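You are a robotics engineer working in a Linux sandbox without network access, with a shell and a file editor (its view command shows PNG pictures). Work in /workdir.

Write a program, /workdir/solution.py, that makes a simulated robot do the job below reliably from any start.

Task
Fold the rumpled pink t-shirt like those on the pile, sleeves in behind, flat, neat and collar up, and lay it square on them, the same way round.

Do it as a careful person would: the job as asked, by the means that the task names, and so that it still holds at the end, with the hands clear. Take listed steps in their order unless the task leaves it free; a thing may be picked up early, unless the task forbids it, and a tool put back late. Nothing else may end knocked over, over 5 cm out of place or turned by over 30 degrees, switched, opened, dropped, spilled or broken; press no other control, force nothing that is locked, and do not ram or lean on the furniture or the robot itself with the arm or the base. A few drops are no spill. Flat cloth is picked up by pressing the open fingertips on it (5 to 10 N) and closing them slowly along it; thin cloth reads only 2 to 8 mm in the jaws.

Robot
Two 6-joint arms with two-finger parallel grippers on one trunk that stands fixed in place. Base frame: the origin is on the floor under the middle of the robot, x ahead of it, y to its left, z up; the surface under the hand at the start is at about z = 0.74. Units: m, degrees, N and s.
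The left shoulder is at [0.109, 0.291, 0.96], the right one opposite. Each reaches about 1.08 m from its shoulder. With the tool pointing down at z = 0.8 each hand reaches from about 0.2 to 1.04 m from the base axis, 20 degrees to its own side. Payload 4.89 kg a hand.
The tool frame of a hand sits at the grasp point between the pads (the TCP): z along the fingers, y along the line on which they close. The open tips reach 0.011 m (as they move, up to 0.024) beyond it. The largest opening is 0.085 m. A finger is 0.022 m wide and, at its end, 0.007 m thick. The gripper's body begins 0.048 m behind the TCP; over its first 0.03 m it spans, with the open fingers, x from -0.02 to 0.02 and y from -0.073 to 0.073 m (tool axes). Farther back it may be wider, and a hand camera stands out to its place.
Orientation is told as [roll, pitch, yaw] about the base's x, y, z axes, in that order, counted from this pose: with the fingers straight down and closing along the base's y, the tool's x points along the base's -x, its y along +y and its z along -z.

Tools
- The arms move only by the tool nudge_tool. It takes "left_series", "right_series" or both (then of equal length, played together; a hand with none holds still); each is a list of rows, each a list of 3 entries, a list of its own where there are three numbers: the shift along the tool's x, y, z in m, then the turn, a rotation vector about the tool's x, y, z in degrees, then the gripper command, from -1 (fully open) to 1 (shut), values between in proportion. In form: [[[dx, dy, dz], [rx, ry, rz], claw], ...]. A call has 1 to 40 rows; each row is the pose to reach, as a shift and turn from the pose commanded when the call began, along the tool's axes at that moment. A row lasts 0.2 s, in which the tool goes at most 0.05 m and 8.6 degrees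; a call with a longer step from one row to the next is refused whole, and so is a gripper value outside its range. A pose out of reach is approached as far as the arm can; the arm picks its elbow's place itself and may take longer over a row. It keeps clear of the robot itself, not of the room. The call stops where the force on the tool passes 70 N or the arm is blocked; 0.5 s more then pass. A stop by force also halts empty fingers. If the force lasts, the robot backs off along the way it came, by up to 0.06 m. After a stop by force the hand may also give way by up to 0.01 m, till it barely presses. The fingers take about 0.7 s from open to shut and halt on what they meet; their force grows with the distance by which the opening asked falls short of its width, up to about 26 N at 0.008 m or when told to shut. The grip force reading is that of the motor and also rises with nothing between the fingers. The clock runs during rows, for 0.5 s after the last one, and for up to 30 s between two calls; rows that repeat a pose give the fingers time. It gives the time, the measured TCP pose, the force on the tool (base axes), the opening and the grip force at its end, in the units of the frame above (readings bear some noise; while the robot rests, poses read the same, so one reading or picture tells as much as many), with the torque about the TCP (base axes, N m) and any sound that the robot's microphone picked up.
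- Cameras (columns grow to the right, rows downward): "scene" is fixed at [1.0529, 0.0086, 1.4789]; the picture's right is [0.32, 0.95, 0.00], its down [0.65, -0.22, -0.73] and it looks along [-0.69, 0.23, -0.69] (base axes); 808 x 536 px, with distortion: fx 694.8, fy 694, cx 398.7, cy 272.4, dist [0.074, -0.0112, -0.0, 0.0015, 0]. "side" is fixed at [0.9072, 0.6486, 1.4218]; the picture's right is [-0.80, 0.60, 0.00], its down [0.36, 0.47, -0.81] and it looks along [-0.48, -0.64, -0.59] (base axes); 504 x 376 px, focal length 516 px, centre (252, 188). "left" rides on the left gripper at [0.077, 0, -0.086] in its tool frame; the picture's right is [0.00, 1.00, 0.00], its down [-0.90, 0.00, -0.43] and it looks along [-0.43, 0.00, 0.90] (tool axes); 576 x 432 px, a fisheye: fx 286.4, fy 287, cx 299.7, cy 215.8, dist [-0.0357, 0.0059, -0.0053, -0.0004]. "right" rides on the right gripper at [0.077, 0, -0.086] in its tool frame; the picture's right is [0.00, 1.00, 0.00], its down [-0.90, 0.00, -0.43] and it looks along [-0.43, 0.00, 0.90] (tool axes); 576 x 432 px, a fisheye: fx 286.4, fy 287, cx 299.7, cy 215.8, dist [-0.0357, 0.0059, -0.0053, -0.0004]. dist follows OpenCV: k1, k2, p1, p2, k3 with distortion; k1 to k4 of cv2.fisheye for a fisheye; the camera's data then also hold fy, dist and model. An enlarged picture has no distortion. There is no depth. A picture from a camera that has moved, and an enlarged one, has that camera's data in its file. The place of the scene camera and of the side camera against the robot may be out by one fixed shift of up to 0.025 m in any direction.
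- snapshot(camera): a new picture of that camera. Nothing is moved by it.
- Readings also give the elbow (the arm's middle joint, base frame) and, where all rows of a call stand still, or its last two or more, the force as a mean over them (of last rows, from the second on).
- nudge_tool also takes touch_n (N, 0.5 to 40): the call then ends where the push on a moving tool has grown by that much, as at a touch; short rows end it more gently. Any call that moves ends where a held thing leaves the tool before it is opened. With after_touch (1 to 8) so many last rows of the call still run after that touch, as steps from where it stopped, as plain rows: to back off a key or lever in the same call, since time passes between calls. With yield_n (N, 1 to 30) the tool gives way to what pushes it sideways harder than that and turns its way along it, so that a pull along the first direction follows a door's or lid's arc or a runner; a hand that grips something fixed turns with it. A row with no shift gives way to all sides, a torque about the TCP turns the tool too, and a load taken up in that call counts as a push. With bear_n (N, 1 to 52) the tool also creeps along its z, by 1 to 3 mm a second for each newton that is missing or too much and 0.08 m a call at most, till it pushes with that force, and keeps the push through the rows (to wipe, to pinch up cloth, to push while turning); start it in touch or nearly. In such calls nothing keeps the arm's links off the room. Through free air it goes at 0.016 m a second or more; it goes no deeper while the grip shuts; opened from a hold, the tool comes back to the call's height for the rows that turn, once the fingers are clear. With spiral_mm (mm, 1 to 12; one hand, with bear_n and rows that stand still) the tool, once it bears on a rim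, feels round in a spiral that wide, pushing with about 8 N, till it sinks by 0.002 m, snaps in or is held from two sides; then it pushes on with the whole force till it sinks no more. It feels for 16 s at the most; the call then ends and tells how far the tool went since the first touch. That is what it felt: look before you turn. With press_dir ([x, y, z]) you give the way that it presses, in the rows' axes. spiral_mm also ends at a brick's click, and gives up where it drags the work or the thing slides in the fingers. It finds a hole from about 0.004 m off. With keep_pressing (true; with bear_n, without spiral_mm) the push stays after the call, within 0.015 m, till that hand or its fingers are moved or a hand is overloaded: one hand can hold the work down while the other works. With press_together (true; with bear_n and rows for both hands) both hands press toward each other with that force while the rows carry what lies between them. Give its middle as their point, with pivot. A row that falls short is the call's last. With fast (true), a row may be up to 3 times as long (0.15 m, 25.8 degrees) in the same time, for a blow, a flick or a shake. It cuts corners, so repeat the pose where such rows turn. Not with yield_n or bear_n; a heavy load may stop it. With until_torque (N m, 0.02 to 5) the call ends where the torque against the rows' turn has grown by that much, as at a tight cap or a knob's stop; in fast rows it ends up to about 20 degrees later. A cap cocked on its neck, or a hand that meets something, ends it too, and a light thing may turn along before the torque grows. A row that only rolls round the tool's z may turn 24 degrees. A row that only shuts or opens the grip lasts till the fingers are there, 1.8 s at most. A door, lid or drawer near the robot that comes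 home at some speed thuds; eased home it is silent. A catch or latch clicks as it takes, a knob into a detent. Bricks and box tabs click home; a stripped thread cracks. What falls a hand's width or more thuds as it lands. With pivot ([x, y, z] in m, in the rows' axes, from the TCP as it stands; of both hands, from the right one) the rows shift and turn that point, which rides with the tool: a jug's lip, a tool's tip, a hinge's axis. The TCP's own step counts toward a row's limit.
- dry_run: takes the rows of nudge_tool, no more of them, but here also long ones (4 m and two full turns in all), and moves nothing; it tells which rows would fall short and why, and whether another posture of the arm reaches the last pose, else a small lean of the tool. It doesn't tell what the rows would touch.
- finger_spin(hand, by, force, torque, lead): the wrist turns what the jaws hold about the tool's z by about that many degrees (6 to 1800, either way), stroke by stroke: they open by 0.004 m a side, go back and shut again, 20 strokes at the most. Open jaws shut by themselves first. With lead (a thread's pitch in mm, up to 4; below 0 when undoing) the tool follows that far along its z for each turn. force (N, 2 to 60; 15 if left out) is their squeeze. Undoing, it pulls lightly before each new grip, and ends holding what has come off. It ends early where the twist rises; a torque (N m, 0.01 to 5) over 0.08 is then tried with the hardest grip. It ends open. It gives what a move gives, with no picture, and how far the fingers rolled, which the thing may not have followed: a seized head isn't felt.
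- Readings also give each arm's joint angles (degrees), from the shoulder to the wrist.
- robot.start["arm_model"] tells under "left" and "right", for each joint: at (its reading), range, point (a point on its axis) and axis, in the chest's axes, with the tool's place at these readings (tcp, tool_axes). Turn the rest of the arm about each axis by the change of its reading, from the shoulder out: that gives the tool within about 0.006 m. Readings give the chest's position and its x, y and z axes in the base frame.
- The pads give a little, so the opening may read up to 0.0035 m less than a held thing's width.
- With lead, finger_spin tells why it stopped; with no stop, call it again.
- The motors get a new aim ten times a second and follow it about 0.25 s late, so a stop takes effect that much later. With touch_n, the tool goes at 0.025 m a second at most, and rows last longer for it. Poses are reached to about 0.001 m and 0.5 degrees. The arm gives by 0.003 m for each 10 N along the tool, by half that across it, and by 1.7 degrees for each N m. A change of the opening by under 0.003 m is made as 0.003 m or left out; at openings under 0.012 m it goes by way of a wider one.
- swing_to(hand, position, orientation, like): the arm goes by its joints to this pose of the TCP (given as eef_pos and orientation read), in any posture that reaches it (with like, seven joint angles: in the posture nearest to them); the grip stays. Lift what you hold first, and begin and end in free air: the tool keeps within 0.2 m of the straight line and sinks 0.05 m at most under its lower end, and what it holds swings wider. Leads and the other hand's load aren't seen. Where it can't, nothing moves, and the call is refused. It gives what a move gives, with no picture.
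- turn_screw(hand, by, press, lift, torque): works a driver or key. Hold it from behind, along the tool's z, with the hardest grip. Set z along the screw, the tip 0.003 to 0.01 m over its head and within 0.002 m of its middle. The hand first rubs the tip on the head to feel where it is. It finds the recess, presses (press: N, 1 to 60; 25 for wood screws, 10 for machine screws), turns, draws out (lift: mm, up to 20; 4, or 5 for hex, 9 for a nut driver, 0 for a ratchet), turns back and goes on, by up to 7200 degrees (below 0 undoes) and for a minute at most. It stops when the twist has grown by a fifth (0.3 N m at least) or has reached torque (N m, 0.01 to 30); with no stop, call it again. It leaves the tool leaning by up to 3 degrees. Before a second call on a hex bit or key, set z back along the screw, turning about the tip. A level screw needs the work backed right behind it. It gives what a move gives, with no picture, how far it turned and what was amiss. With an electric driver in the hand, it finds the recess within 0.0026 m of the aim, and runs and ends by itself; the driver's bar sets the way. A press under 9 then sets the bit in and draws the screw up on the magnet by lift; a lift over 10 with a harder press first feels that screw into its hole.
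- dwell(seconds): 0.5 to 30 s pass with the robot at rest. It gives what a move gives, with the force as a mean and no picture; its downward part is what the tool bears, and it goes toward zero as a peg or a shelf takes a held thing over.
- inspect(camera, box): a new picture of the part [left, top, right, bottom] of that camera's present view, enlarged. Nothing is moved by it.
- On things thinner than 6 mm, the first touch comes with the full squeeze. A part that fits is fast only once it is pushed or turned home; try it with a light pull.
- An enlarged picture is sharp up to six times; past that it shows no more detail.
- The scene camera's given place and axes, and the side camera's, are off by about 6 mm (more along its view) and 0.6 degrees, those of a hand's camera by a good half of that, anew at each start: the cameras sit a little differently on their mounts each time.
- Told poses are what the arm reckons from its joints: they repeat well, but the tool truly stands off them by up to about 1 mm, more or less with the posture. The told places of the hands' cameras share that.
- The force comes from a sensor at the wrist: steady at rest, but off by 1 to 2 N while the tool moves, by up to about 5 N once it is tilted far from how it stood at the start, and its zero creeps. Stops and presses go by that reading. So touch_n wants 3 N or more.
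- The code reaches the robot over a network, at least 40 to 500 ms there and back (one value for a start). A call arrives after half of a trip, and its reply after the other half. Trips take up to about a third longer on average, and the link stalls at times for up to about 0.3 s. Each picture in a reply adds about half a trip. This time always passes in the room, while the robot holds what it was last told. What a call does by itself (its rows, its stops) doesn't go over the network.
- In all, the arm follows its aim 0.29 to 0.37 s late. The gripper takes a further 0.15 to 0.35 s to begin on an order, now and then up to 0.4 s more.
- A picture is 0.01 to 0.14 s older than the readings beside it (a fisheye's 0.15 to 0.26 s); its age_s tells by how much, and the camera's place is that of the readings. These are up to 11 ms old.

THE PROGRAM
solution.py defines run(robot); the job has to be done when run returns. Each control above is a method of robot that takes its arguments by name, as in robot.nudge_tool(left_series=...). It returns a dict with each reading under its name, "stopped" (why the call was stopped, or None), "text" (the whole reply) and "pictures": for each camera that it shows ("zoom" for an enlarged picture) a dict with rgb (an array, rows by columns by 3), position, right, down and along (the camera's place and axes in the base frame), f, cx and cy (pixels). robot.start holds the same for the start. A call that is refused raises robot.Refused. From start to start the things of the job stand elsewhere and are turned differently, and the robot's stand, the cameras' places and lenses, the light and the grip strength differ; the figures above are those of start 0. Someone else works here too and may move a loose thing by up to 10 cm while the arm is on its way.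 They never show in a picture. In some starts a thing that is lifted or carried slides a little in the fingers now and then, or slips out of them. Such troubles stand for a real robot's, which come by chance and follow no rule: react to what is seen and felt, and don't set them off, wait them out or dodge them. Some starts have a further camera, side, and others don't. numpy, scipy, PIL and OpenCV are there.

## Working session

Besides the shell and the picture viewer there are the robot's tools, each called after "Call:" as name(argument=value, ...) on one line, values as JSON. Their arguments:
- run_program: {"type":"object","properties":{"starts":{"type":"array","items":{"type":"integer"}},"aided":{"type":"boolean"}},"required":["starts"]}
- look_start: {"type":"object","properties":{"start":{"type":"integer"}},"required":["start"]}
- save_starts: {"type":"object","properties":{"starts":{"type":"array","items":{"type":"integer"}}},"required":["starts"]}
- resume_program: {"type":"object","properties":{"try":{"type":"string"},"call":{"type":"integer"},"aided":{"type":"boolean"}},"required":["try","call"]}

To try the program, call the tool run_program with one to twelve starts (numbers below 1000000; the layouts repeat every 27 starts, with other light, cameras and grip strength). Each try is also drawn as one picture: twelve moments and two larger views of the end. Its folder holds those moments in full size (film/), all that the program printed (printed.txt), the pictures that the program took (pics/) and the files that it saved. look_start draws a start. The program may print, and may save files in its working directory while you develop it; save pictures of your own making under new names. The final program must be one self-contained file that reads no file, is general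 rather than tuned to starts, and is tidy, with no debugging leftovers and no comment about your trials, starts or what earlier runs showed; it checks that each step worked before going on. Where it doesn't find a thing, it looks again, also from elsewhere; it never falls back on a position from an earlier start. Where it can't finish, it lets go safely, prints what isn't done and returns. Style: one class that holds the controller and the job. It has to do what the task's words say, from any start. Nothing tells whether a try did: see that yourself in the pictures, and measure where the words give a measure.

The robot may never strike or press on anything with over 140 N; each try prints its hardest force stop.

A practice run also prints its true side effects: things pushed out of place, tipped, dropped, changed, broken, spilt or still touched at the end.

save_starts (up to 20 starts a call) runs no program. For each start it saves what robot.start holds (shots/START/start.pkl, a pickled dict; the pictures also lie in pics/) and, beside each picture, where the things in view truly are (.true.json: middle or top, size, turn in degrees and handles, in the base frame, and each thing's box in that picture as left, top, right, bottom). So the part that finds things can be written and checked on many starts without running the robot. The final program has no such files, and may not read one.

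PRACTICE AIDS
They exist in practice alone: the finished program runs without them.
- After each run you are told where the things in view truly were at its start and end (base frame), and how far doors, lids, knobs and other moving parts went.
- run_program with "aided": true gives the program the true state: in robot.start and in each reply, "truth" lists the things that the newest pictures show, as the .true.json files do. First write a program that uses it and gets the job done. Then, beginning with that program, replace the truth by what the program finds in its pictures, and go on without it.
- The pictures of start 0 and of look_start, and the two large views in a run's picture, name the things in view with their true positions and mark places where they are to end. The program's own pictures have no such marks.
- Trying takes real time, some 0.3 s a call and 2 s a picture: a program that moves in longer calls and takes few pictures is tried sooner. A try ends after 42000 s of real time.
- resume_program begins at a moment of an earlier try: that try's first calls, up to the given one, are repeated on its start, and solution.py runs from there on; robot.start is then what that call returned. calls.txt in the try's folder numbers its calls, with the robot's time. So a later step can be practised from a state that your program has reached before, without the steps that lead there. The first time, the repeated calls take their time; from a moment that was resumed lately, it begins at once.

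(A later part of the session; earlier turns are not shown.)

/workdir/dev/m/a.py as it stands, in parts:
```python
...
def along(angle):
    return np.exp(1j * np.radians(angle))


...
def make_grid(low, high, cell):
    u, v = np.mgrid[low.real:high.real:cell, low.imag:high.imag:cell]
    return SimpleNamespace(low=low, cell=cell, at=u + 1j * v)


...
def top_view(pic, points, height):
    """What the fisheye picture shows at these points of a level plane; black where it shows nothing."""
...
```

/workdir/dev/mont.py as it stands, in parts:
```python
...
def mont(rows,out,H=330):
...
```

Call:
run_program(starts=[307746,407485,386536,208988,83871,952894,397319,260296,932220,501278,970567,797114])

```text
start 307746: the program ran to its end; ended at 246 s after 116 calls; force stops 0; side effects: none; picture: runs/017_start307746/film.png
truly, at the start (base frame, m): pink t-shirt middle [0.562, 0.148, 0.77], its own corners (two of the hem, then the upper outer ends) [[0.533, 0.171, 0.741], [0.562, 0.222, 0.742], [0.531, 0.193, 0.763], [0.594, 0.137, 0.741]], the middle of its top edge [0.615, 0.196, 0.742], 21% lying open; folded pink t-shirt middle [0.6, 0.517, 0.771], turned -88.0 degrees; folded pink t-shirt middle [0.599, 0.509, 0.75], turned -91.0 degrees; star pane middle [0.797, 0.547, 0.798], turned 90.0 degrees
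truly, at the end (base frame, m): pink t-shirt middle [0.598, 0.521, 0.795], its own corners (two of the hem, then the upper outer ends) [[0.665, 0.558, 0.783], [0.67, 0.474, 0.786], [0.668, 0.54, 0.808], [0.631, 0.505, 0.795]], the middle of its top edge [0.717, 0.532, 0.782], 28% lying open; folded pink t-shirt middle [0.6, 0.517, 0.771], turned -88.0 degrees; folded pink t-shirt middle [0.599, 0.509, 0.75], turned -91.0 degrees; star pane middle [0.797, 0.547, 0.798], turned 90.0 degrees; house pane middle [0.797, 0.663, 0.798], turned 90.0 degrees; moon pane middle [0.883, 0.547, 0.798], turned 90.0 degrees; pane rack middle [0.84, 0.605, 0.751], turned 90.0 degrees; tree pane middle [0.883, 0.663, 0.798], turned 90.0 degrees
The shirt lies folded on the pile.

start 407485: the program ran to its end; ended at 245 s after 116 calls; force stops 0; side effects: none; picture: runs/017_start407485/film.png
truly, at the start (base frame, m): pink t-shirt middle [0.712, 0.228, 0.77], its own corners (two of the hem, then the upper outer ends) [[0.676, 0.232, 0.741], [0.672, 0.291, 0.742], [0.662, 0.25, 0.763], [0.746, 0.236, 0.741]], the middle of its top edge [0.731, 0.298, 0.743], 21% lying open; folded pink t-shirt middle [0.668, 0.578, 0.771], turned -78.0 degrees; folded pink t-shirt middle [0.67, 0.576, 0.75], turned -81.0 degrees; star pane middle [0.847, 0.597, 0.798], turned 90.0 degrees
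truly, at the end (base frame, m): pink t-shirt middle [0.661, 0.584, 0.798], its own corners (two of the hem, then the upper outer ends) [[0.75, 0.617, 0.788], [0.747, 0.531, 0.787], [0.695, 0.637, 0.806], [0.675, 0.555, 0.803]], the middle of its top edge [0.775, 0.615, 0.784], 25% lying open; folded pink t-shirt middle [0.668, 0.578, 0.771], turned -78.0 degrees; folded pink t-shirt middle [0.67, 0.576, 0.75], turned -81.0 degrees; star pane middle [0.847, 0.597, 0.798], turned 90.0 degrees; house pane middle [0.847, 0.713, 0.798], turned 90.0 degrees; moon pane middle [0.933, 0.597, 0.798], turned 90.0 degrees; pane rack middle [0.89, 0.655, 0.751], turned 90.0 degrees; tree pane middle [0.933, 0.713, 0.798], turned 90.0 degrees
The shirt lies folded on the pile.

start 386536: the program ran to its end; ended at 236 s after 107 calls; force stops 0; side effects: none; picture: runs/017_start386536/film.png
truly, at the start (base frame, m): pink t-shirt middle [0.657, -0.172, 0.77], its own corners (two of the hem, then the upper outer ends) [[0.621, -0.172, 0.741], [0.611, -0.114, 0.742], [0.605, -0.155, 0.763], [0.69, -0.16, 0.741]], the middle of its top edge [0.668, -0.101, 0.743], 21% lying open; folded pink t-shirt middle [0.67, 0.177, 0.771], turned -92.0 degrees; folded pink t-shirt middle [0.668, 0.166, 0.75], turned -94.0 degrees; star pane middle [0.847, 0.197, 0.798], turned 90.0 degrees; house pane middle [0.847, 0.313, 0.798], turned 90.0 degrees; moon pane middle [0.933, 0.197, 0.798], turned 90.0 degrees; pane rack middle [0.89, 0.255, 0.751], turned 90.0 degrees; tree pane middle [0.933, 0.313, 0.798], turned 90.0 degrees; leaflet middle [0.596, 0.52, 0.873], turned 90.0 degrees
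truly, at the end (base frame, m): pink t-shirt middle [0.664, 0.18, 0.795], its own corners (two of the hem, then the upper outer ends) [[0.756, 0.208, 0.792], [0.744, 0.115, 0.788], [0.705, 0.21, 0.799], [0.685, 0.145, 0.796]], the middle of its top edge [0.78, 0.189, 0.783], 27% lying open; folded pink t-shirt middle [0.67, 0.177, 0.771], turned -92.0 degrees; folded pink t-shirt middle [0.668, 0.166, 0.75], turned -94.0 degrees; star pane middle [0.847, 0.197, 0.798], turned 90.0 degrees; house pane middle [0.847, 0.313, 0.798], turned 90.0 degrees; moon pane middle [0.933, 0.197, 0.798], turned 90.0 degrees; pane rack middle [0.89, 0.255, 0.751], turned 90.0 degrees; tree pane middle [0.933, 0.313, 0.798], turned 90.0 degrees
The shirt lies folded on the pile.

start 208988: the program ran to its end; ended at 259 s after 116 calls; force stops 0; side effects: none; picture: runs/017_start208988/film.png
truly, at the start (base frame, m): pink t-shirt middle [0.604, 0.138, 0.77], its own corners (two of the hem, then the upper outer ends) [[0.568, 0.135, 0.741], [0.552, 0.191, 0.742], [0.55, 0.15, 0.763], [0.635, 0.152, 0.741]], the middle of its top edge [0.608, 0.21, 0.742], 21% lying open; folded pink t-shirt middle [0.62, 0.515, 0.771], turned -88.0 degrees; folded pink t-shirt middle [0.619, 0.508, 0.75], turned -90.0 degrees; star pane middle [0.797, 0.547, 0.798], turned 90.0 degrees; house pane middle [0.797, 0.663, 0.798], turned 90.0 degrees
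truly, at the end (base frame, m): pink t-shirt middle [0.607, 0.522, 0.796], its own corners (two of the hem, then the upper outer ends) [[0.714, 0.566, 0.801], [0.704, 0.489, 0.789], [0.633, 0.578, 0.811], [0.609, 0.498, 0.792]], the middle of its top edge [0.716, 0.52, 0.793], 24% lying open; folded pink t-shirt middle [0.62, 0.515, 0.771], turned -88.0 degrees; folded pink t-shirt middle [0.619, 0.508, 0.75], turned -90.0 degrees; star pane middle [0.797, 0.547, 0.798], turned 90.0 degrees; house pane middle [0.797, 0.663, 0.798], turned 90.0 degrees; moon pane middle [0.883, 0.547, 0.798], turned 90.0 degrees; pane rack middle [0.84, 0.605, 0.751], turned 90.0 degrees; tree pane middle [0.883, 0.663, 0.798], turned 90.0 degrees
The shirt lies folded on the pile.

start 83871: the program ran to its end; ended at 292 s after 116 calls; force stops 0; side effects: none; picture: runs/017_start83871/film.png
truly, at the start (base frame, m): pink t-shirt middle [0.446, -0.036, 0.77], its own corners (two of the hem, then the upper outer ends) [[0.414, -0.018, 0.741], [0.434, 0.037, 0.742], [0.408, 0.004, 0.763], [0.479, -0.042, 0.741]], the middle of its top edge [0.49, 0.02, 0.743], 21% lying open; star pane middle [0.647, 0.397, 0.798], turned 90.0 degrees; moon pane middle [0.733, 0.397, 0.798], turned 90.0 degrees; house pane middle [0.647, 0.513, 0.798], turned 90.0 degrees; tree pane middle [0.733, 0.513, 0.798], turned 90.0 degrees; pane rack middle [0.69, 0.455, 0.751], turned 90.0 degrees; folded pink t-shirt middle [0.477, 0.326, 0.771], turned -85.0 degrees; folded pink t-shirt middle [0.479, 0.32, 0.75], turned -87.0 degrees
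truly, at the end (base frame, m): pink t-shirt middle [0.472, 0.323, 0.795], its own corners (two of the hem, then the upper outer ends) [[0.549, 0.362, 0.79], [0.541, 0.281, 0.789], [0.507, 0.368, 0.804], [0.544, 0.299, 0.798]], the middle of its top edge [0.591, 0.333, 0.783], 28% lying open; folded pink t-shirt middle [0.477, 0.326, 0.771], turned -85.0 degrees; folded pink t-shirt middle [0.479, 0.32, 0.75], turned -87.0 degrees; star pane middle [0.647, 0.397, 0.798], turned 90.0 degrees; moon pane middle [0.733, 0.397, 0.798], turned 90.0 degrees; house pane middle [0.647, 0.513, 0.798], turned 90.0 degrees; pane rack middle [0.69, 0.455, 0.751], turned 90.0 degrees; tree pane middle [0.733, 0.513, 0.798], turned 90.0 degrees
The shirt lies folded on the pile.

start 952894: the program ran to its end; ended at 269 s after 117 calls; force stops 0; side effects: none; picture: runs/017_start952894/film.png
truly, at the start (base frame, m): pink t-shirt middle [0.75, 0.152, 0.77], its own corners (two of the hem, then the upper outer ends) [[0.715, 0.159, 0.741], [0.716, 0.218, 0.742], [0.702, 0.178, 0.763], [0.784, 0.157, 0.741]], the middle of its top edge [0.775, 0.22, 0.743], 21% lying open; folded pink t-shirt middle [0.728, 0.432, 0.771], turned -89.0 degrees; folded pink t-shirt middle [0.727, 0.424, 0.75], turned -92.0 degrees
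truly, at the end (base frame, m): pink t-shirt middle [0.727, 0.433, 0.796], its own corners (two of the hem, then the upper outer ends) [[0.812, 0.433, 0.796], [0.811, 0.386, 0.793], [0.779, 0.479, 0.809], [0.749, 0.501, 0.798]], the middle of its top edge [0.841, 0.424, 0.781], 26% lying open; folded pink t-shirt middle [0.728, 0.432, 0.771], turned -89.0 degrees; folded pink t-shirt middle [0.727, 0.424, 0.75], turned -92.0 degrees; star pane middle [0.897, 0.547, 0.798], turned 90.0 degrees; moon pane middle [0.983, 0.547, 0.798], turned 90.0 degrees; house pane middle [0.897, 0.663, 0.798], turned 90.0 degrees; pane rack middle [0.94, 0.605, 0.751], turned 90.0 degrees; tree pane middle [0.983, 0.663, 0.798], turned 90.0 degrees
The shirt lies folded on the pile.

start 397319: the program ran to its end; ended at 249 s after 116 calls; force stops 0; side effects: none; picture: runs/017_start397319/film.png
truly, at the start (base frame, m): pink t-shirt middle [0.797, 0.055, 0.77], its own corners (two of the hem, then the upper outer ends) [[0.761, 0.053, 0.741], [0.748, 0.11, 0.742], [0.744, 0.069, 0.763], [0.829, 0.068, 0.741]], the middle of its top edge [0.805, 0.126, 0.743], 21% lying open; folded pink t-shirt middle [0.758, 0.369, 0.771], turned -91.0 degrees; folded pink t-shirt middle [0.757, 0.359, 0.75], turned -94.0 degrees
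truly, at the end (base frame, m): pink t-shirt middle [0.745, 0.366, 0.795], its own corners (two of the hem, then the upper outer ends) [[0.852, 0.397, 0.792], [0.834, 0.34, 0.794], [0.76, 0.382, 0.806], [0.749, 0.351, 0.789]], the middle of its top edge [0.855, 0.375, 0.795], 26% lying open; folded pink t-shirt middle [0.758, 0.369, 0.771], turned -91.0 degrees; folded pink t-shirt middle [0.757, 0.359, 0.75], turned -94.0 degrees; star pane middle [0.947, 0.447, 0.798], turned 90.0 degrees; house pane middle [0.947, 0.563, 0.798], turned 90.0 degrees; moon pane middle [1.033, 0.447, 0.798], turned 90.0 degrees; pane rack middle [0.99, 0.505, 0.751], turned 90.0 degrees; tree pane middle [1.033, 0.563, 0.798], turned 90.0 degrees
The shirt lies folded on the pile.

start 260296: the program ran to its end; ended at 858 s after 377 calls; force stops 0; side effects: none; picture: runs/017_start260296/film.png
truly, at the start (base frame, m): pink t-shirt middle [0.638, 0.015, 0.77], its own corners (two of the hem, then the upper outer ends) [[0.632, 0.051, 0.741], [0.687, 0.072, 0.742], [0.645, 0.07, 0.763], [0.655, -0.014, 0.741]], the middle of its top edge [0.71, 0.017, 0.743], 21% lying open; folded pink t-shirt middle [0.817, 0.256, 0.771], turned -130.0 degrees; folded pink t-shirt middle [0.815, 0.251, 0.75], turned -132.0 degrees
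truly, at the end (base frame, m): pink t-shirt middle [0.821, 0.25, 0.793], its own corners (two of the hem, then the upper outer ends) [[0.908, 0.241, 0.788], [0.835, 0.195, 0.787], [0.852, 0.197, 0.801], [0.894, 0.231, 0.787]], the middle of its top edge [0.885, 0.151, 0.764], 29% lying open; folded pink t-shirt middle [0.821, 0.257, 0.771], turned -132.0 degrees; folded pink t-shirt middle [0.817, 0.252, 0.75], turned -134.0 degrees; star pane middle [1.021, 0.177, 0.798], turned 45.0 degrees; moon pane middle [1.082, 0.116, 0.798], turned 45.0 degrees; house pane middle [1.103, 0.259, 0.798], turned 45.0 degrees; pane rack middle [1.092, 0.188, 0.751], turned 45.0 degrees; tree pane middle [1.164, 0.198, 0.798], turned 45.0 degrees
Starting again, as the shirt overhangs the pile
Spreading again, as the shirt did not trail out
Starting again, as the shirt overhangs the pile
Not done: the shirt is not folded neatly on the pile, as the shirt does not lie square on the pile

start 932220: the program ran to its end; ended at 256 s after 116 calls; force stops 0; side effects: none; picture: runs/017_start932220/film.png
truly, at the start (base frame, m): pink t-shirt middle [0.466, -0.105, 0.77], its own corners (two of the hem, then the upper outer ends) [[0.433, -0.089, 0.741], [0.449, -0.033, 0.742], [0.427, -0.067, 0.763], [0.5, -0.109, 0.741]], the middle of its top edge [0.507, -0.046, 0.743], 21% lying open; star pane middle [0.597, 0.247, 0.798], turned 90.0 degrees; moon pane middle [0.683, 0.247, 0.798], turned 90.0 degrees; folded pink t-shirt middle [0.425, 0.221, 0.771], turned -84.0 degrees; folded pink t-shirt middle [0.427, 0.216, 0.75], turned -87.0 degrees; house pane middle [0.597, 0.363, 0.798], turned 90.0 degrees; pane rack middle [0.64, 0.305, 0.751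], turned 90.0 degrees; tree pane middle [0.683, 0.363, 0.798], turned 90.0 degrees
truly, at the end (base frame, m): pink t-shirt middle [0.411, 0.216, 0.795], its own corners (two of the hem, then the upper outer ends) [[0.498, 0.261, 0.784], [0.475, 0.204, 0.792], [0.443, 0.236, 0.803], [0.464, 0.193, 0.799]], the middle of its top edge [0.53, 0.234, 0.783], 28% lying open; folded pink t-shirt middle [0.425, 0.221, 0.771], turned -84.0 degrees; star pane middle [0.597, 0.247, 0.798], turned 90.0 degrees; folded pink t-shirt middle [0.427, 0.216, 0.75], turned -87.0 degrees; house pane middle [0.597, 0.363, 0.798], turned 90.0 degrees; moon pane middle [0.683, 0.247, 0.798], turned 90.0 degrees; pane rack middle [0.64, 0.305, 0.751], turned 90.0 degrees; tree pane middle [0.683, 0.363, 0.798], turned 90.0 degrees
The shirt lies folded on the pile.

start 501278: the program ran to its end; ended at 248 s after 116 calls; force stops 0; side effects: none; picture: runs/017_start501278/film.png
truly, at the start (base frame, m): pink t-shirt middle [0.652, 0.118, 0.77], its own corners (two of the hem, then the upper outer ends) [[0.624, 0.142, 0.741], [0.654, 0.192, 0.742], [0.623, 0.164, 0.763], [0.684, 0.105, 0.741]], the middle of its top edge [0.706, 0.165, 0.743], 21% lying open; folded pink t-shirt middle [0.66, 0.525, 0.771], turned -91.0 degrees; folded pink t-shirt middle [0.659, 0.515, 0.75], turned -94.0 degrees; star pane middle [0.847, 0.547, 0.798], turned 90.0 degrees; house pane middle [0.847, 0.663, 0.798], turned 90.0 degrees; leaflet middle [0.596, 0.87, 0.873], turned 90.0 degrees; pane rack middle [0.89, 0.605, 0.751], turned 90.0 degrees; moon pane middle [0.933, 0.547, 0.798], turned 90.0 degrees; tree pane middle [0.933, 0.663, 0.798], turned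 90.0 degrees
truly, at the end (base frame, m): pink t-shirt middle [0.664, 0.522, 0.795], its own corners (two of the hem, then the upper outer ends) [[0.749, 0.549, 0.788], [0.758, 0.49, 0.786], [0.687, 0.552, 0.808], [0.694, 0.493, 0.79]], the middle of its top edge [0.77, 0.514, 0.783], 27% lying open; folded pink t-shirt middle [0.66, 0.525, 0.771], turned -91.0 degrees; folded pink t-shirt middle [0.659, 0.515, 0.75], turned -94.0 degrees; star pane middle [0.847, 0.547, 0.798], turned 90.0 degrees; house pane middle [0.847, 0.663, 0.798], turned 90.0 degrees; moon pane middle [0.933, 0.547, 0.798], turned 90.0 degrees; pane rack middle [0.89, 0.605, 0.751], turned 90.0 degrees; tree pane middle [0.933, 0.663, 0.798], turned 90.0 degrees
The shirt lies folded on the pile.

start 970567: the program ran to its end; ended at 243 s after 117 calls; force stops 0; side effects: none; picture: runs/017_start970567/film.png
truly, at the start (base frame, m): pink t-shirt middle [0.463, -0.017, 0.77], its own corners (two of the hem, then the upper outer ends) [[0.43, 0.0, 0.741], [0.448, 0.056, 0.742], [0.424, 0.022, 0.763], [0.496, -0.022, 0.741]], the middle of its top edge [0.505, 0.041, 0.743], 21% lying open; star pane middle [0.647, 0.397, 0.798], turned 90.0 degrees; moon pane middle [0.733, 0.397, 0.798], turned 90.0 degrees; house pane middle [0.647, 0.513, 0.798], turned 90.0 degrees; pane rack middle [0.69, 0.455, 0.751], turned 90.0 degrees; tree pane middle [0.733, 0.513, 0.798], turned 90.0 degrees; folded pink t-shirt middle [0.435, 0.382, 0.771], turned -91.0 degrees; folded pink t-shirt middle [0.433, 0.371, 0.75], turned -94.0 degrees
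truly, at the end (base frame, m): pink t-shirt middle [0.419, 0.382, 0.794], its own corners (two of the hem, then the upper outer ends) [[0.519, 0.416, 0.792], [0.488, 0.322, 0.792], [0.464, 0.422, 0.795], [0.458, 0.345, 0.787]], the middle of its top edge [0.535, 0.392, 0.784], 28% lying open; folded pink t-shirt middle [0.435, 0.382, 0.771], turned -91.0 degrees; folded pink t-shirt middle [0.433, 0.371, 0.75], turned -94.0 degrees; star pane middle [0.647, 0.397, 0.798], turned 90.0 degrees; house pane middle [0.647, 0.513, 0.798], turned 90.0 degrees; moon pane middle [0.733, 0.397, 0.798], turned 90.0 degrees; pane rack middle [0.69, 0.455, 0.751], turned 90.0 degrees; tree pane middle [0.733, 0.513, 0.798], turned 90.0 degrees; leaflet middle [0.396, 0.72, 0.873], turned 90.0 degrees
The shirt lies folded on the pile.

start 797114: the program ran to its end; ended at 266 s after 116 calls; force stops 0; side effects: none; picture: runs/017_start797114/film.png
truly, at the start (base frame, m): pink t-shirt middle [0.605, 0.137, 0.77], its own corners (two of the hem, then the upper outer ends) [[0.575, 0.158, 0.741], [0.601, 0.211, 0.742], [0.572, 0.181, 0.763], [0.638, 0.128, 0.741]], the middle of its top edge [0.655, 0.188, 0.743], 21% lying open; folded pink t-shirt middle [0.632, 0.52, 0.771], turned -94.0 degrees; folded pink t-shirt middle [0.63, 0.509, 0.75], turned -96.0 degrees; star pane middle [0.797, 0.547, 0.798], turned 90.0 degrees; house pane middle [0.797, 0.663, 0.798], turned 90.0 degrees; moon pane middle [0.883, 0.547, 0.798], turned 90.0 degrees; pane rack middle [0.84, 0.605, 0.751], turned 90.0 degrees; tree pane middle [0.883, 0.663, 0.798], turned 90.0 degrees
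truly, at the end (base frame, m): pink t-shirt middle [0.626, 0.527, 0.795], its own corners (two of the hem, then the upper outer ends) [[0.689, 0.541, 0.785], [0.693, 0.473, 0.783], [0.691, 0.526, 0.79], [0.665, 0.574, 0.8]], the middle of its top edge [0.749, 0.521, 0.783], 29% lying open; folded pink t-shirt middle [0.632, 0.52, 0.771], turned -94.0 degrees; star pane middle [0.797, 0.547, 0.798], turned 90.0 degrees; folded pink t-shirt middle [0.63, 0.509, 0.75], turned -96.0 degrees; house pane middle [0.797, 0.663, 0.798], turned 90.0 degrees; moon pane middle [0.883, 0.547, 0.798], turned 90.0 degrees; pane rack middle [0.84, 0.605, 0.751], turned 90.0 degrees; tree pane middle [0.883, 0.663, 0.798], turned 90.0 degrees
The shirt lies folded on the pile.
```

```bash
cd /workdir; export OMP_NUM_THREADS=1 OPENBLAS_NUM_THREADS=1; python3 dev/fin3.py runs/017_*; cat dev/fin3.py
```

```text
208988 beyond far/left/near/right [0, 2, 6, -6] print shift (-8+5j)
260296 beyond far/left/near/right [36, -8, 11, -1] print shift (58-6j)
260296 beyond far/left/near/right [21, 0, 1, 3] print shift (44+3j)
260296 beyond far/left/near/right [23, -7, 6, 11] print shift (40-15j)
307746 beyond far/left/near/right [14, 4, 2, -2] print shift (18+4j)
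386536 beyond far/left/near/right [8, 9, -3, -2] print shift (16+0j)
397319 beyond far/left/near/right [-2, -7, -1, 0] print shift (-8-4j)
407485 beyond far/left/near/right [10, 0, -2, -4] print shift (10+8j)
501278 beyond far/left/near/right [6, 0, -2, 8] print shift (17-9j)
797114 beyond far/left/near/right [14, 4, 1, -4] print shift (16-3j)
83871 beyond far/left/near/right [12, -1, -1, 4] print shift (16+8j)
932220 beyond far/left/near/right [6, 1, 12, 7] print shift (4+2j)
952894 beyond far/left/near/right [6, -6, -6, 4] print shift (17+7j)
970567 beyond far/left/near/right [0, 6, 6, 6] print shift (2+3j)
"""Final piles of runs of the final build, in the frame of the pile as seen before."""
import sys,glob,json,numpy as np,cv2; sys.path.insert(0,'/workdir/dev'); from mont import mont; from stages import m
def load(f):
    p=json.load(open(f)); p={k:np.array(v) if isinstance(v,list) else v for k,v in p.items()}; p['position']=p['position']-[0,0,.74]; p['rgb']=cv2.imread(f[:-4]+'png')[...,::-1].copy(); return p
ims=[]
for r in sys.argv[1:]:
    n=int(r.split('start')[1]); T=[t for f in glob.glob('shots/%d/pics/*.true.json'%(n%27)) for t in json.load(open(f))['things'] if t['name'].startswith('folded') and t['centre'][2]>.76][0]; pc=complex(*T['centre'][:2])
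    P=[load(f) for f in sorted(glob.glob(r+'/pics/*_left.json'))]; P=[p for p in P[1:] if abs(p['position'][2]-.42)<.03]; I=[i for i in range(1,len(P)-1) if m.dot(m.plane(P[i]['right']),m.plane(P[i-1]['right']))<-.2 and m.dot(m.plane(P[i]['right']),m.plane(P[i+1]['right']))<-.2]
    for k in [i-1 for i in I]:
        b=m.read_pile(P[k],pc,.042); a=m.read_pile(P[k+2],pc,.068); g=m.make_grid(-.16-.14j,.16+.14j,.001)
        ways=b.axis*np.array([1,1j,-1,-1j])
        print(n,'beyond far/left/near/right',[round(1000*(m.dot(a.ring,w).max()-m.dot(b.ring,w).max())) for w in ways],'print shift',np.round(1000*(a.print.mean()-b.print.mean())/b.axis))
        im=m.top_view(P[k+2],b.middle+b.axis*(g.at+.004),.055).copy()
        for e,col in ((0,(0,255,0)),(15,(255,255,0)),(25,(255,0,0))): cv2.rectangle(im,(140-94-e,160-114-e),(140+94+e,160+114+e),col,1)
        im=im[::-1,::-1,::-1].copy(); cv2.putText(im,str(n),(2,14),0,.5,(0,255,255)); ims.append(im)
mont([ims[i:i+5] for i in range(0,len(ims),5)],'/workdir/pics/a.png',400)
```

View /workdir/pics/a.png

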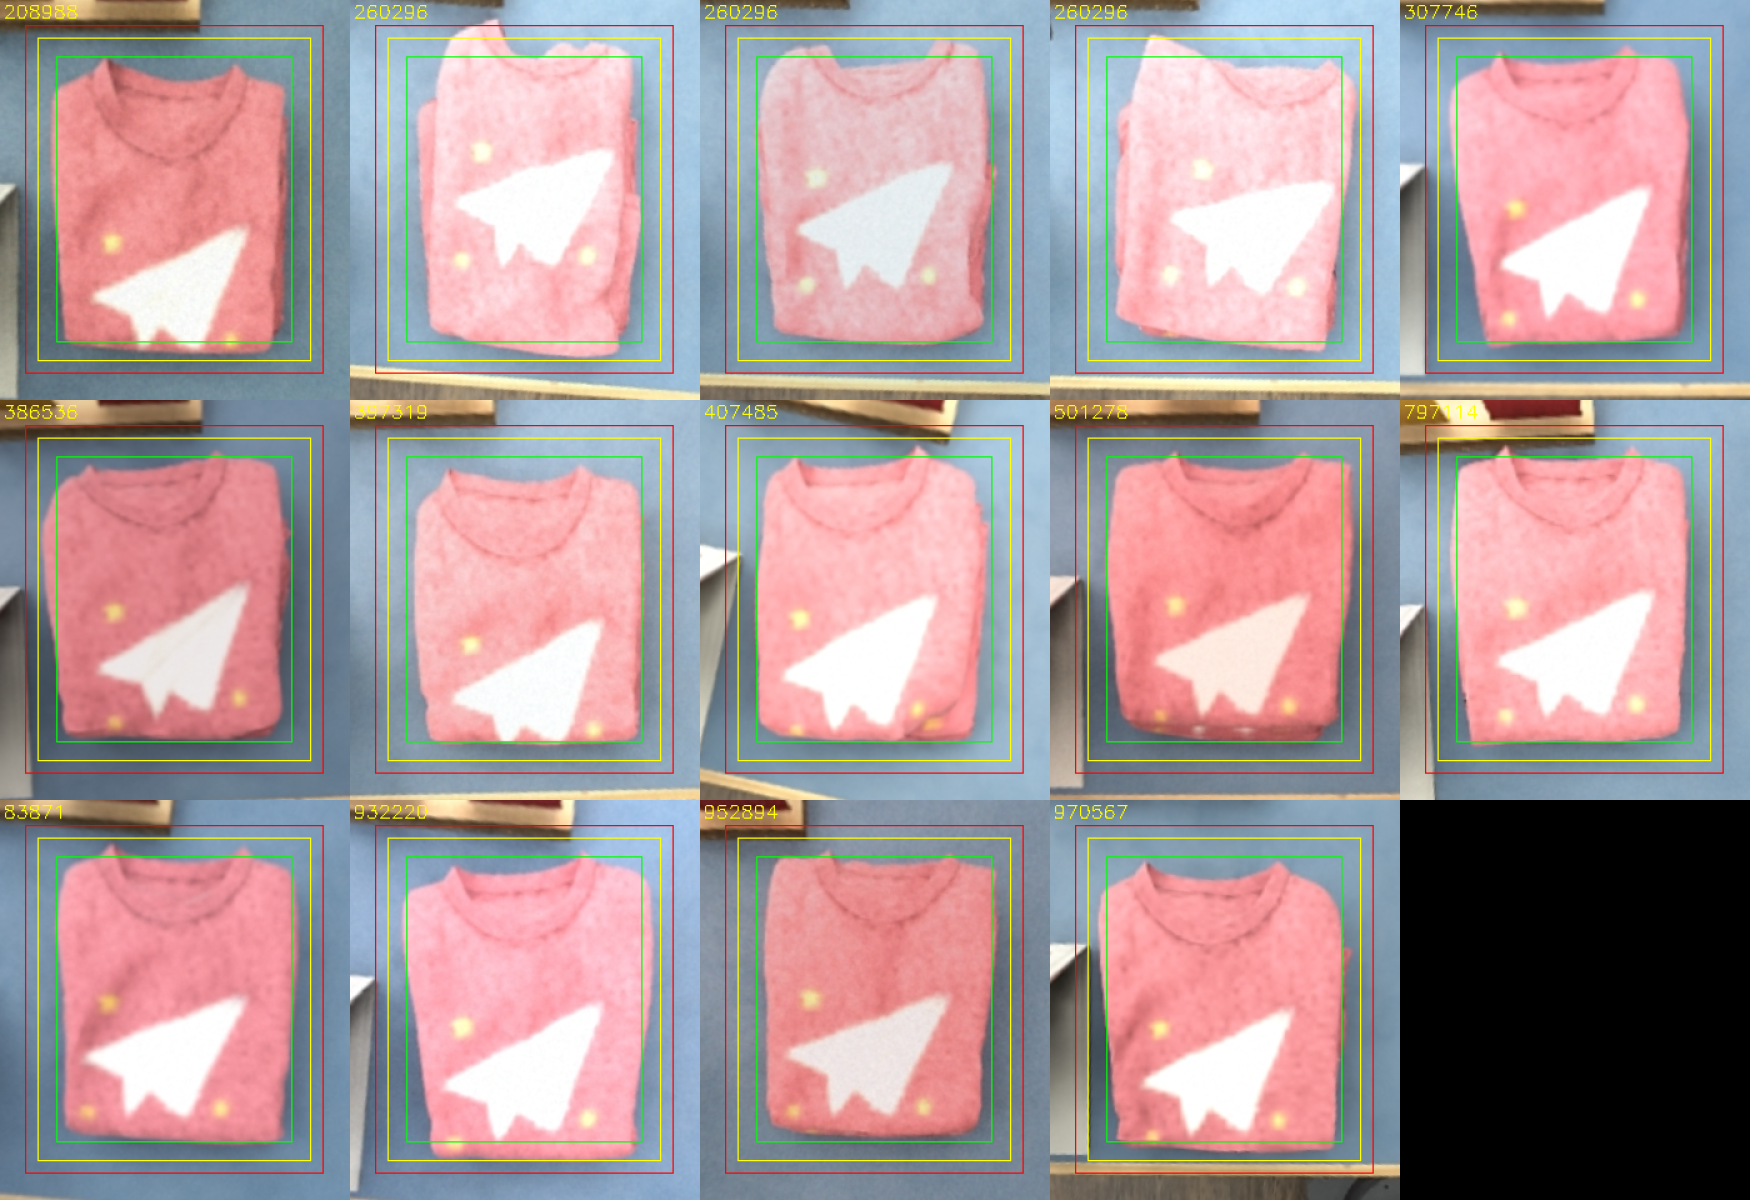

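View /workdir/runs/017_start260296/film.png

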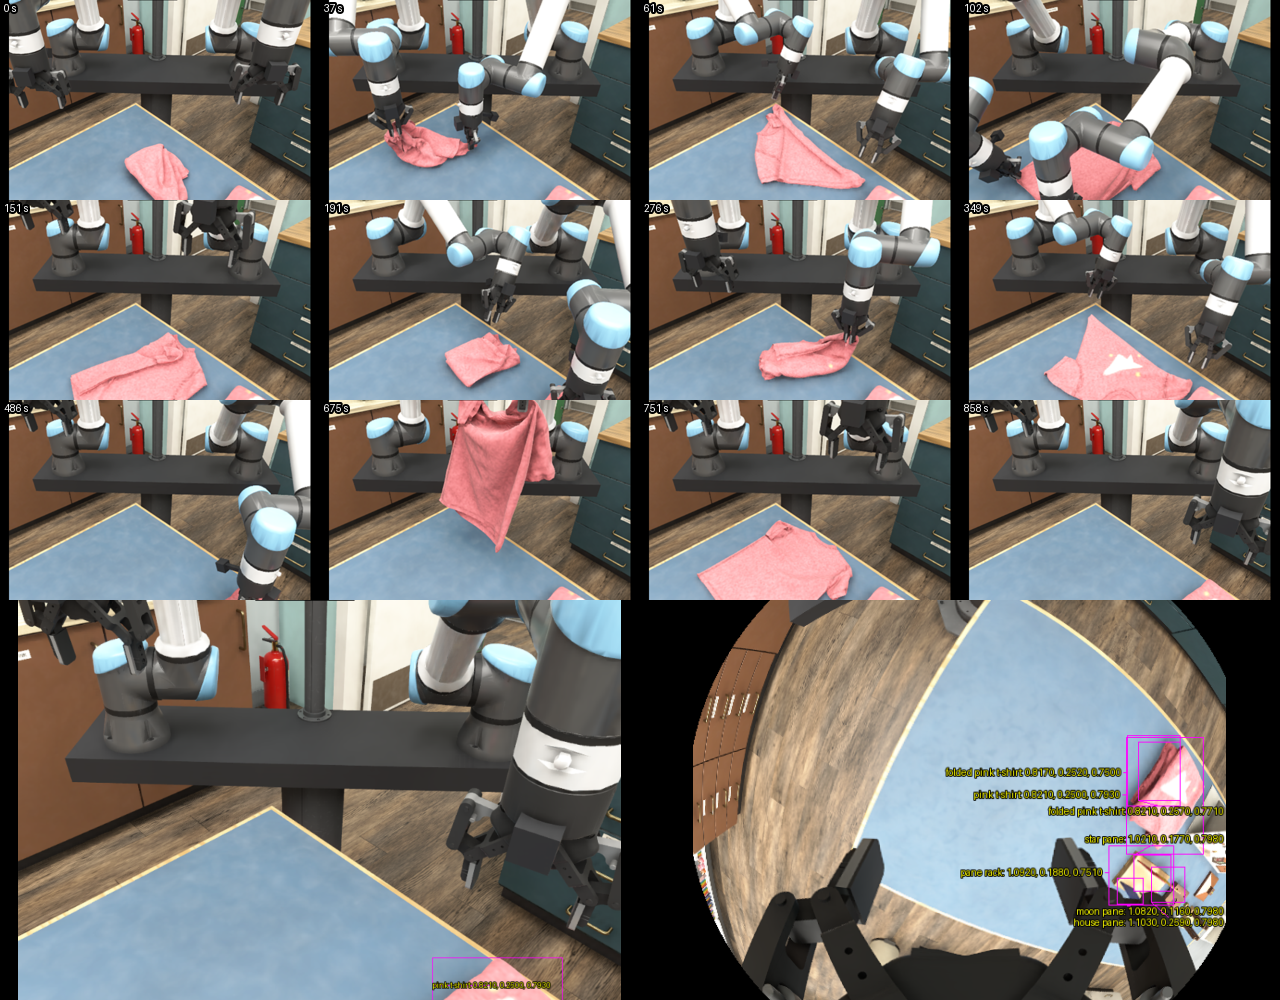

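```bash
cd /workdir; ls runs/017_start260296/ runs/017_start260296/pics | head -150; sed -n 1,130p runs/017_start260296/calls.txt | cut -c1-110
```

```text
runs/017_start260296/:
calls.txt
film
film.png
pics
printed.txt
solution.py

runs/017_start260296/pics:
000_left.json
000_left.png
000_right.json
000_right.png
000_scene.json
000_scene.png
000_side.json
000_side.png
002_left.json
002_left.png
003_right.json
003_right.png
016_left.json
016_left.png
017_right.json
017_right.png
023_left.json
023_left.png
029_right.json
029_right.png
040_left.json
040_left.png
041_right.json
041_right.png
052_left.json
052_left.png
053_right.json
053_right.png
064_left.json
064_left.png
066_right.json
066_right.png
076_left.json
076_left.png
077_right.json
077_right.png
085_right.json
085_right.png
090_left.json
090_left.png
091_right.json
091_right.png
098_right.json
098_right.png
103_left.json
103_left.png
104_right.json
104_right.png
111_left.json
111_left.png
113_left.json
113_left.png
119_left.json
119_left.png
120_right.json
120_right.png
130_right.json
130_right.png
136_left.json
136_left.png
139_left.json
139_left.png
140_right.json
140_right.png
142_left.json
142_left.png
143_right.json
143_right.png
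148_right.json
148_right.png
151_right.json
151_right.png
154_left.json
154_left.png
155_right.json
155_right.png
160_right.json
160_right.png
164_left.json
164_left.png
173_left.json
173_left.png
174_right.json
174_right.png
179_right.json
179_right.png
184_left.json
184_left.png
193_left.json
193_left.png
194_right.json
194_right.png
203_left.json
203_left.png
204_right.json
204_right.png
210_right.json
210_right.png
215_left.json
215_left.png
216_right.json
216_right.png
222_right.json
222_right.png
227_left.json
227_left.png
228_right.json
228_right.png
234_left.json
234_left.png
236_left.json
236_left.png
242_left.json
242_left.png
243_right.json
243_right.png
252_right.json
252_right.png
257_left.json
257_left.png
260_left.json
260_left.png
261_right.json
261_right.png
266_right.json
266_right.png
270_left.json
270_left.png
279_left.json
279_left.png
280_right.json
280_right.png
289_left.json
289_left.png
290_right.json
290_right.png
298_left.json
298_left.png
300_right.json
300_right.png
308_left.json
1 1.9 s nudge_tool
2 2.0 s snapshot
3 2.3 s snapshot
4 5.4 s nudge_tool
5 8.1 s nudge_tool
6 9.5 s nudge_tool
7 11.0 s nudge_tool
8 13.3 s nudge_tool
9 16.0 s nudge_tool
10 17.5 s nudge_tool
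11 19.0 s nudge_tool
12 20.3 s nudge_tool
13 20.4 s snapshot
14 20.7 s snapshot
15 23.2 s nudge_tool
16 27.0 s nudge_tool
17 32.0 s nudge_tool
18 32.2 s snapshot
19 34.2 s nudge_tool
20 37.1 s nudge_tool
21 42.9 s nudge_tool
22 43.1 s snapshot
23 46.1 s nudge_tool
24 49.5 s nudge_tool
25 52.2 s nudge_tool
26 55.1 s nudge_tool
27 59.3 s nudge_tool
28 61.4 s nudge_tool
29 63.8 s nudge_tool
30 64.0 s snapshot
31 64.2 s snapshot
32 69.0 s nudge_tool
33 71.6 s nudge_tool
34 74.4 s nudge_tool
35 77.4 s nudge_tool
36 81.8 s nudge_tool
37 83.7 s nudge_tool
38 86.2 s nudge_tool
39 86.4 s snapshot
40 86.7 s snapshot
41 90.1 s nudge_tool
42 92.8 s nudge_tool
43 95.9 s nudge_tool
44 97.7 s nudge_tool
45 102.3 s nudge_tool
46 105.3 s nudge_tool
47 107.7 s nudge_tool
48 107.9 s snapshot
49 108.2 s snapshot
50 113.5 s nudge_tool
51 116.1 s nudge_tool
52 119.2 s nudge_tool
53 121.8 s nudge_tool
54 126.2 s nudge_tool
55 128.2 s nudge_tool
56 130.3 s nudge_tool
57 130.5 s snapshot
58 130.8 s snapshot
59 134.7 s nudge_tool
60 137.3 s nudge_tool
61 140.6 s nudge_tool
62 142.5 s nudge_tool
63 145.0 s nudge_tool
64 145.2 s snapshot
65 146.8 s nudge_tool
66 148.7 s nudge_tool
67 151.2 s nudge_tool
68 151.4 s snapshot
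69 151.7 s snapshot
70 154.8 s nudge_tool
71 157.4 s nudge_tool
72 160.7 s nudge_tool
73 162.6 s nudge_tool
74 165.2 s nudge_tool
75 165.3 s snapshot
76 166.6 s nudge_tool
77 168.4 s nudge_tool
78 170.6 s nudge_tool
79 170.8 s snapshot
80 171.1 s snapshot
81 174.0 s nudge_tool
82 177.4 s nudge_tool
83 180.9 s nudge_tool
84 182.9 s nudge_tool
85 185.5 s nudge_tool
86 185.7 s snapshot
87 188.3 s nudge_tool
88 188.4 s snapshot
89 191.0 s nudge_tool
90 194.5 s nudge_tool
91 195.9 s nudge_tool
92 198.0 s nudge_tool
93 198.2 s snapshot
94 198.4 s snapshot
95 201.0 s nudge_tool
96 204.5 s nudge_tool
97 207.3 s nudge_tool
98 211.6 s nudge_tool
99 215.5 s nudge_tool
100 217.4 s nudge_tool
101 219.8 s nudge_tool
102 220.0 s snapshot
103 222.5 s nudge_tool
104 231.7 s nudge_tool
105 234.3 s nudge_tool
106 235.8 s nudge_tool
107 236.0 s snapshot
108 237.4 s nudge_tool
109 238.9 s nudge_tool
110 239.1 s snapshot
111 239.4 s snapshot
112 241.4 s nudge_tool
113 241.6 s snapshot
114 241.9 s snapshot
115 244.2 s nudge_tool
116 247.2 s nudge_tool
117 252.5 s nudge_tool
118 252.7 s snapshot
119 258.7 s nudge_tool
120 258.9 s snapshot
121 261.4 s nudge_tool
122 264.2 s nudge_tool
123 264.3 s snapshot
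124 264.6 s snapshot
125 267.1 s nudge_tool
126 269.9 s nudge_tool
127 275.7 s nudge_tool
128 275.9 s snapshot
129 278.3 s nudge_tool
130 281.6 s nudge_tool
```

```bash
cd /workdir; cat dev/stages.py; cat dev/mont.py; cat dev/m/dbg.py; ls runs | tr '\n' ' '
```

```text
import sys,os,glob,pickle,importlib.util,numpy as np,cv2
sys.path.insert(0,'/workdir/dev'); from mont import mont
sp=importlib.util.spec_from_file_location('sol','/workdir/solution.py'); m=importlib.util.module_from_spec(sp); sp.loader.exec_module(m)
def view(f,wu,wv,h=.004,cam=0,c=None,cell=.001):
    d=pickle.load(open(f,'rb')); pic=d['pics'][min(cam,len(d['pics'])-1)]
    if c is None:
        k=m.plane(d['keys']); c=complex((k.real.max()+k.real.min())/2,(k.imag.max()+k.imag.min())/2)
    g=m.make_grid(c-complex(wu,wv)/2,c+complex(wu,wv)/2,cell); im=m.top_view(pic,g.at,h).copy()
    if d['keys'] is not None:
        for z,col in zip(m.plane(d['keys']),((255,0,0),(255,128,0),(0,0,255),(0,200,255),(255,255,0))):
            z=(z-g.low)/cell; cv2.circle(im,(int(z.imag),int(z.real)),3,col,-1)
    im=im[::-1,::-1,::-1].copy(); cv2.putText(im,f.split('_start')[-1][:8],(2,14),0,.5,(0,255,255)); return im
if __name__=='__main__':
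    rows=[]
    for d in sys.argv[1:]:
        fs=sorted(glob.glob(d+'/k*.pkl')); i=[k for k,f in enumerate(fs) if 'fold_side' in f][0]
        row=[view(fs[i-1],.48,.52)]
        for f in fs[i:]:
            if 'fold_side' in f: row.append(view(f,.48,.40 if len(row)==1 else .28))
            elif 'pile.pkl' in f and 'put_on' not in f:
                if f==fs[-1]: row.append(view(f,.34,.30,.045,c=pickle.load(open(f,'rb'))['pile'].mean()))
            else: 
                k=m.plane(pickle.load(open(f,'rb'))['keys']); row.append(view(f,.34,.30,.01,c=k[4]+.11))
        rows.append(row)
    mont(rows,'/workdir/pics/a.png',400)
import sys,glob,cv2,numpy as np
def mont(rows,out,H=330):
    R=[]
    for files in rows:
        ims=[]
        for f in files:
            im=cv2.imread(f) if isinstance(f,str) else f
            im=cv2.resize(im,(int(im.shape[1]*H/im.shape[0]),H),interpolation=cv2.INTER_AREA)
            if isinstance(f,str): cv2.putText(im,f.split('_start')[-1][-26:],(2,12),0,.42,(0,255,255))
            ims.append(im)
        if ims: R.append(np.hstack(ims))
    W=max(r.shape[1] for r in R)
    cv2.imwrite(out,np.vstack([np.pad(r,((0,0),(0,W-r.shape[1]),(0,0))) for r in R]))
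if __name__=='__main__':
    H=int(sys.argv[1]); pat=sys.argv[2].split(',')
    mont([[f for p in pat for f in sorted(glob.glob(d+'/'+p))] for d in sys.argv[3:]],'/workdir/pics/a.png',H)


import pickle, time, traceback
np.set_printoptions(legacy='1.25', suppress=True)
T0, SAVED, LAST = time.time(), [0], {}


def note(*a):
    with open("log.txt", "a") as f:
        print(*a, file=f)


def _plan(self, wish, eased):
    d = abs(eased - wish).max(0)
    r = self.room(eased)
    LAST["plan"] = " dev%s room %.3f#%d" % (np.round(np.r_[1000 * d[:, :3].max(1), d[:, 3:6].max(1)]).astype(int).tolist(), r.min(), r.min(0).argmin())


def _move(self, part):
    who = [f.name for f in traceback.extract_stack()[-4:-2]]
    s = "%-22s t=%.1f r=%.0f n=%d" % ("/".join(who)[-22:], self.state["clock"], time.time() - T0, len(part))
    for h in BOTH:
        q = self.pose(h)
        s += " | %.3f %.3f %.3f %d %d %d F%.0f w%.1f" % (*q[:3], *np.round(q[3:6]), self.state[NAMES[h] + "_force"][2], 1000 * self.state[NAMES[h] + "_grip_width"])
    off = max(np.linalg.norm((self.pose(h) - part[-1, h])[:3]) for h in BOTH)
    stop = self.state["stopped"] or ""
    note(s + LAST.pop("plan", ""), "off %.3f" % off if off > 0.004 else "", "touch" if "changed by" in stop else stop[:150])
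    if who[-1] in ("spread", "fold_over", "put_on_pile", "lift_packet", "string_out") or who[-1] == "release" and who[0] == "put_on_pile":
        _side(self, who[-1])
    for l in self.state["text"].split("\n"):
        if "out of reach" in l or "would" in l or "sound" in l.lower():
            note("      TEXT", l[:260])


def _keep(self, tag, pics):
    keys = lies = None
    for t in self.state.get("truth", []):
        if t["name"] == "pink t-shirt":
            keys, lies = np.array([self.local(p) for p in t["own_corners"] + [t["neck"]]]), t["lies_open"]
    name = "k%02d_%s" % (SAVED[0], tag)
    SAVED[0] += 1
    note("  keep", name, lies, "" if keys is None else np.round(keys, 3).tolist())
    pickle.dump(dict(pics=pics, keys=keys, origin=self.origin, axes=self.axes, pile=self.pile, truth=self.state.get("truth")), open(name + ".pkl", "wb"))
    return name


def _px(grid, z):
    z = (z - grid.low) / grid.cell
    return int(round(z.imag)), int(round(z.real))


def _view(self, pics, view):
    pics = list(pics.values())
    name = _keep(self, [f.name for f in traceback.extract_stack()[:-1] if f.name not in ("see", "search", "look", "w")][-1] if len(pics) == 2 else "tip" if traceback.extract_stack()[-3].name == "string_out" else "crease", pics)
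    im = top_view(pics[0], self.grid.at, 0.004)
    if view:
        im[grown(view.mask, 1) & ~view.mask] = (0, 255, 0)
    LAST["im"], LAST["name"] = im, name
    cv2.imwrite(name + ".jpg", im[::-1, ::-1, ::-1])


def _lay(self, lay, handles):
    im = LAST["im"]
    for z in laid(lay, resample(whole(HEM, ARMPIT, CUFF, TIP, SHOULDER, COLLAR, NECK), 200))[0]:
        cv2.circle(im, _px(self.grid, z), 0, (0, 0, 0), -1)
    for h in handles:
        cv2.line(im, _px(self.grid, h.edge + 0.014 * h.out), _px(self.grid, h.edge - 0.028 * h.out), (255, 255, 0), 2)
    cv2.imwrite(LAST["name"] + ".jpg", im[::-1, ::-1, ::-1])


def _pile(self, pic, top):
    grid = make_grid(self.pile.mean() - 0.28 - 0.28j, self.pile.mean() + 0.28 + 0.28j, 0.002)
    cv2.imwrite(_keep(self, "pile", [pic]) + ".jpg", top_view(pic, grid.at, top - 0.013)[::-1, ::-1, ::-1])


def _shape(self, tag, pile):
    for t in self.state.get("truth", []):
        if t["name"] == "pink t-shirt":
            f = lambda p: "(%d %d %d)" % (*(1000 * raised((plane(self.local(p)) - pile.middle) / pile.axis, p[2] - 0.782)),)
            note("SHAPE", tag, f(t["centre"]), *map(f, t["corners"]), "top %d" % (1000 * (t["top_z"] - 0.782)))


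def _end(self, pile):
    _shape(self, "patted", pile)


DEV_LIMIT = 700


def _side(self, tag):
    pic = self.robot.snapshot(camera="scene")["pictures"]["scene"]
    cv2.imwrite("s%02d_%03d_%s.jpg" % (SAVED[0], self.state["clock"], tag), pic["rgb"][..., ::-1])


ShirtFolder.debug_plan, ShirtFolder.debug_move, ShirtFolder.debug_view = _plan, _move, _view
ShirtFolder.debug_lay, ShirtFolder.debug_pile, ShirtFolder.debug_side, ShirtFolder.debug_end = _lay, _pile, _side, _end


def run(robot):
    try:
        ShirtFolder(robot).run()
    except Exception:
        note(traceback.format_exc())
003_start0 004_start0 004_start2 004_start22 004_start25 004_start3 004_start5 005_start0 005_start1 005_start13 005_start14 005_start16 005_start2 005_start22 005_start25 005_start3 005_start4 005_start6 005_start9 006_start0 006_start2 007_start1 008_start10 008_start11 008_start12 008_start15 008_start17 008_start18 008_start19 008_start20 008_start21 008_start5 008_start7 008_start8 009_start23 009_start24 009_start26 010_start0 010_start1 010_start11 010_start14 010_start16 010_start2 010_start21 010_start22 010_start24 010_start3 010_start4 010_start5 011_start0 011_start1 011_start11 011_start14 011_start16 011_start2 011_start21 011_start22 011_start24 011_start3 011_start4 011_start5 012_start0 012_start1 012_start11 012_start14 012_start16 012_start2 012_start21 012_start22 012_start24 012_start3 012_start4 012_start5 013_start0 013_start1 013_start11 013_start15 013_start16 013_start18 013_start21 013_start23 013_start25 013_start28 013_start4 013_start8 014_start1081 014_start12172 014_start135016 014_start2083 014_start269973 014_start27003 014_start3336 014_start540008 014_start5411 014_start63320 014_start810050 014_start9009 015_start13210 015_start166684 015_start18704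 015_start220137 015_start251551 015_start38919 015_start547623 015_start58617 015_start772750 015_start844966 015_start923235 015_start958355 016_start238669 016_start299765 016_start380081 016_start430432 016_start438197 016_start469470 016_start492996 016_start504824 016_start690648 016_start7150 016_start746535 016_start896642 017_start208988 017_start260296 017_start307746 017_start386536 017_start397319 017_start407485 017_start501278 017_start797114 017_start83871 017_start932220 017_start952894 017_start970567 
```

```bash
cd /workdir; ls runs/017_start260296/pics | grep png | tr '\n' ' '; ls runs/016_start238669/pics | grep png | tr '\n' ' '; cat > dev/st17.py <<'E'
import sys,glob,json,numpy as np,cv2; sys.path.insert(0,'/workdir/dev'); from mont import mont; from stages import m
def load(f):
    p=json.load(open(f)); p={k:np.array(v) if isinstance(v,list) else v for k,v in p.items()}; p['position']=p['position']-[0,0,.74]; p['rgb']=cv2.imread(f[:-4]+'png')[...,::-1].copy(); return p
def tv(f,c,axis,wu=.56,wv=.52,h=.004):
    g=m.make_grid(-complex(wu,wv)/2,complex(wu,wv)/2,.001); im=m.top_view(load(f),c+axis*g.at,h).copy()
    im[::50,::4]=0; im[::4,::50]=0
    im=im[::-1,::-1,::-1].copy(); cv2.putText(im,f.split('/')[-1][:-5],(2,18),0,.6,(0,255,255),2); return im
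if __name__=='__main__':
    r=sys.argv[1]; c=complex(sys.argv[2]); ax=m.along(float(sys.argv[3]))
    mont([[tv(glob.glob('%s/pics/%03d_*.json'%(r,int(k)))[0],c,ax) for k in row.split(',')] for row in sys.argv[4:]],'/workdir/pics/a.png',400)
E
python3 dev/st17.py runs/017_start260296 0.64-0.03j -45 76,90,103,119,120 203,215,227,242,243
```

```text
000_left.png 000_right.png 000_scene.png 000_side.png 002_left.png 003_right.png 016_left.png 017_right.png 023_left.png 029_right.png 040_left.png 041_right.png 052_left.png 053_right.png 064_left.png 066_right.png 076_left.png 077_right.png 085_right.png 090_left.png 091_right.png 098_right.png 103_left.png 104_right.png 111_left.png 113_left.png 119_left.png 120_right.png 130_right.png 136_left.png 139_left.png 140_right.png 142_left.png 143_right.png 148_right.png 151_right.png 154_left.png 155_right.png 160_right.png 164_left.png 173_left.png 174_right.png 179_right.png 184_left.png 193_left.png 194_right.png 203_left.png 204_right.png 210_right.png 215_left.png 216_right.png 222_right.png 227_left.png 228_right.png 234_left.png 236_left.png 242_left.png 243_right.png 252_right.png 257_left.png 260_left.png 261_right.png 266_right.png 270_left.png 279_left.png 280_right.png 289_left.png 290_right.png 298_left.png 300_right.png 308_left.png 309_right.png 318_left.png 319_right.png 328_left.png 329_right.png 337_left.png 338_right.png 347_left.png 348_right.png 356_left.png 357_right.png 366_left.png 367_right.png 376_left.png 377_right.png 383_right.png 387_left.png 388_right.png 394_right.png 399_left.png 400_right.png 406_left.png 408_left.png 413_left.png 414_right.png 423_right.png 428_left.png 000_left.png 000_right.png 000_scene.png 000_side.png 002_left.png 003_right.png 016_left.png 017_right.png 023_right.png 029_left.png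 040_left.png 041_right.png 052_left.png 053_right.png 065_left.png 066_right.png 077_left.png 078_right.png 088_left.png 089_right.png 096_right.png 101_left.png 102_right.png 109_right.png 114_left.png 115_right.png 122_left.png 124_left.png 130_left.png 131_right.png 141_right.png 147_left.png 
```

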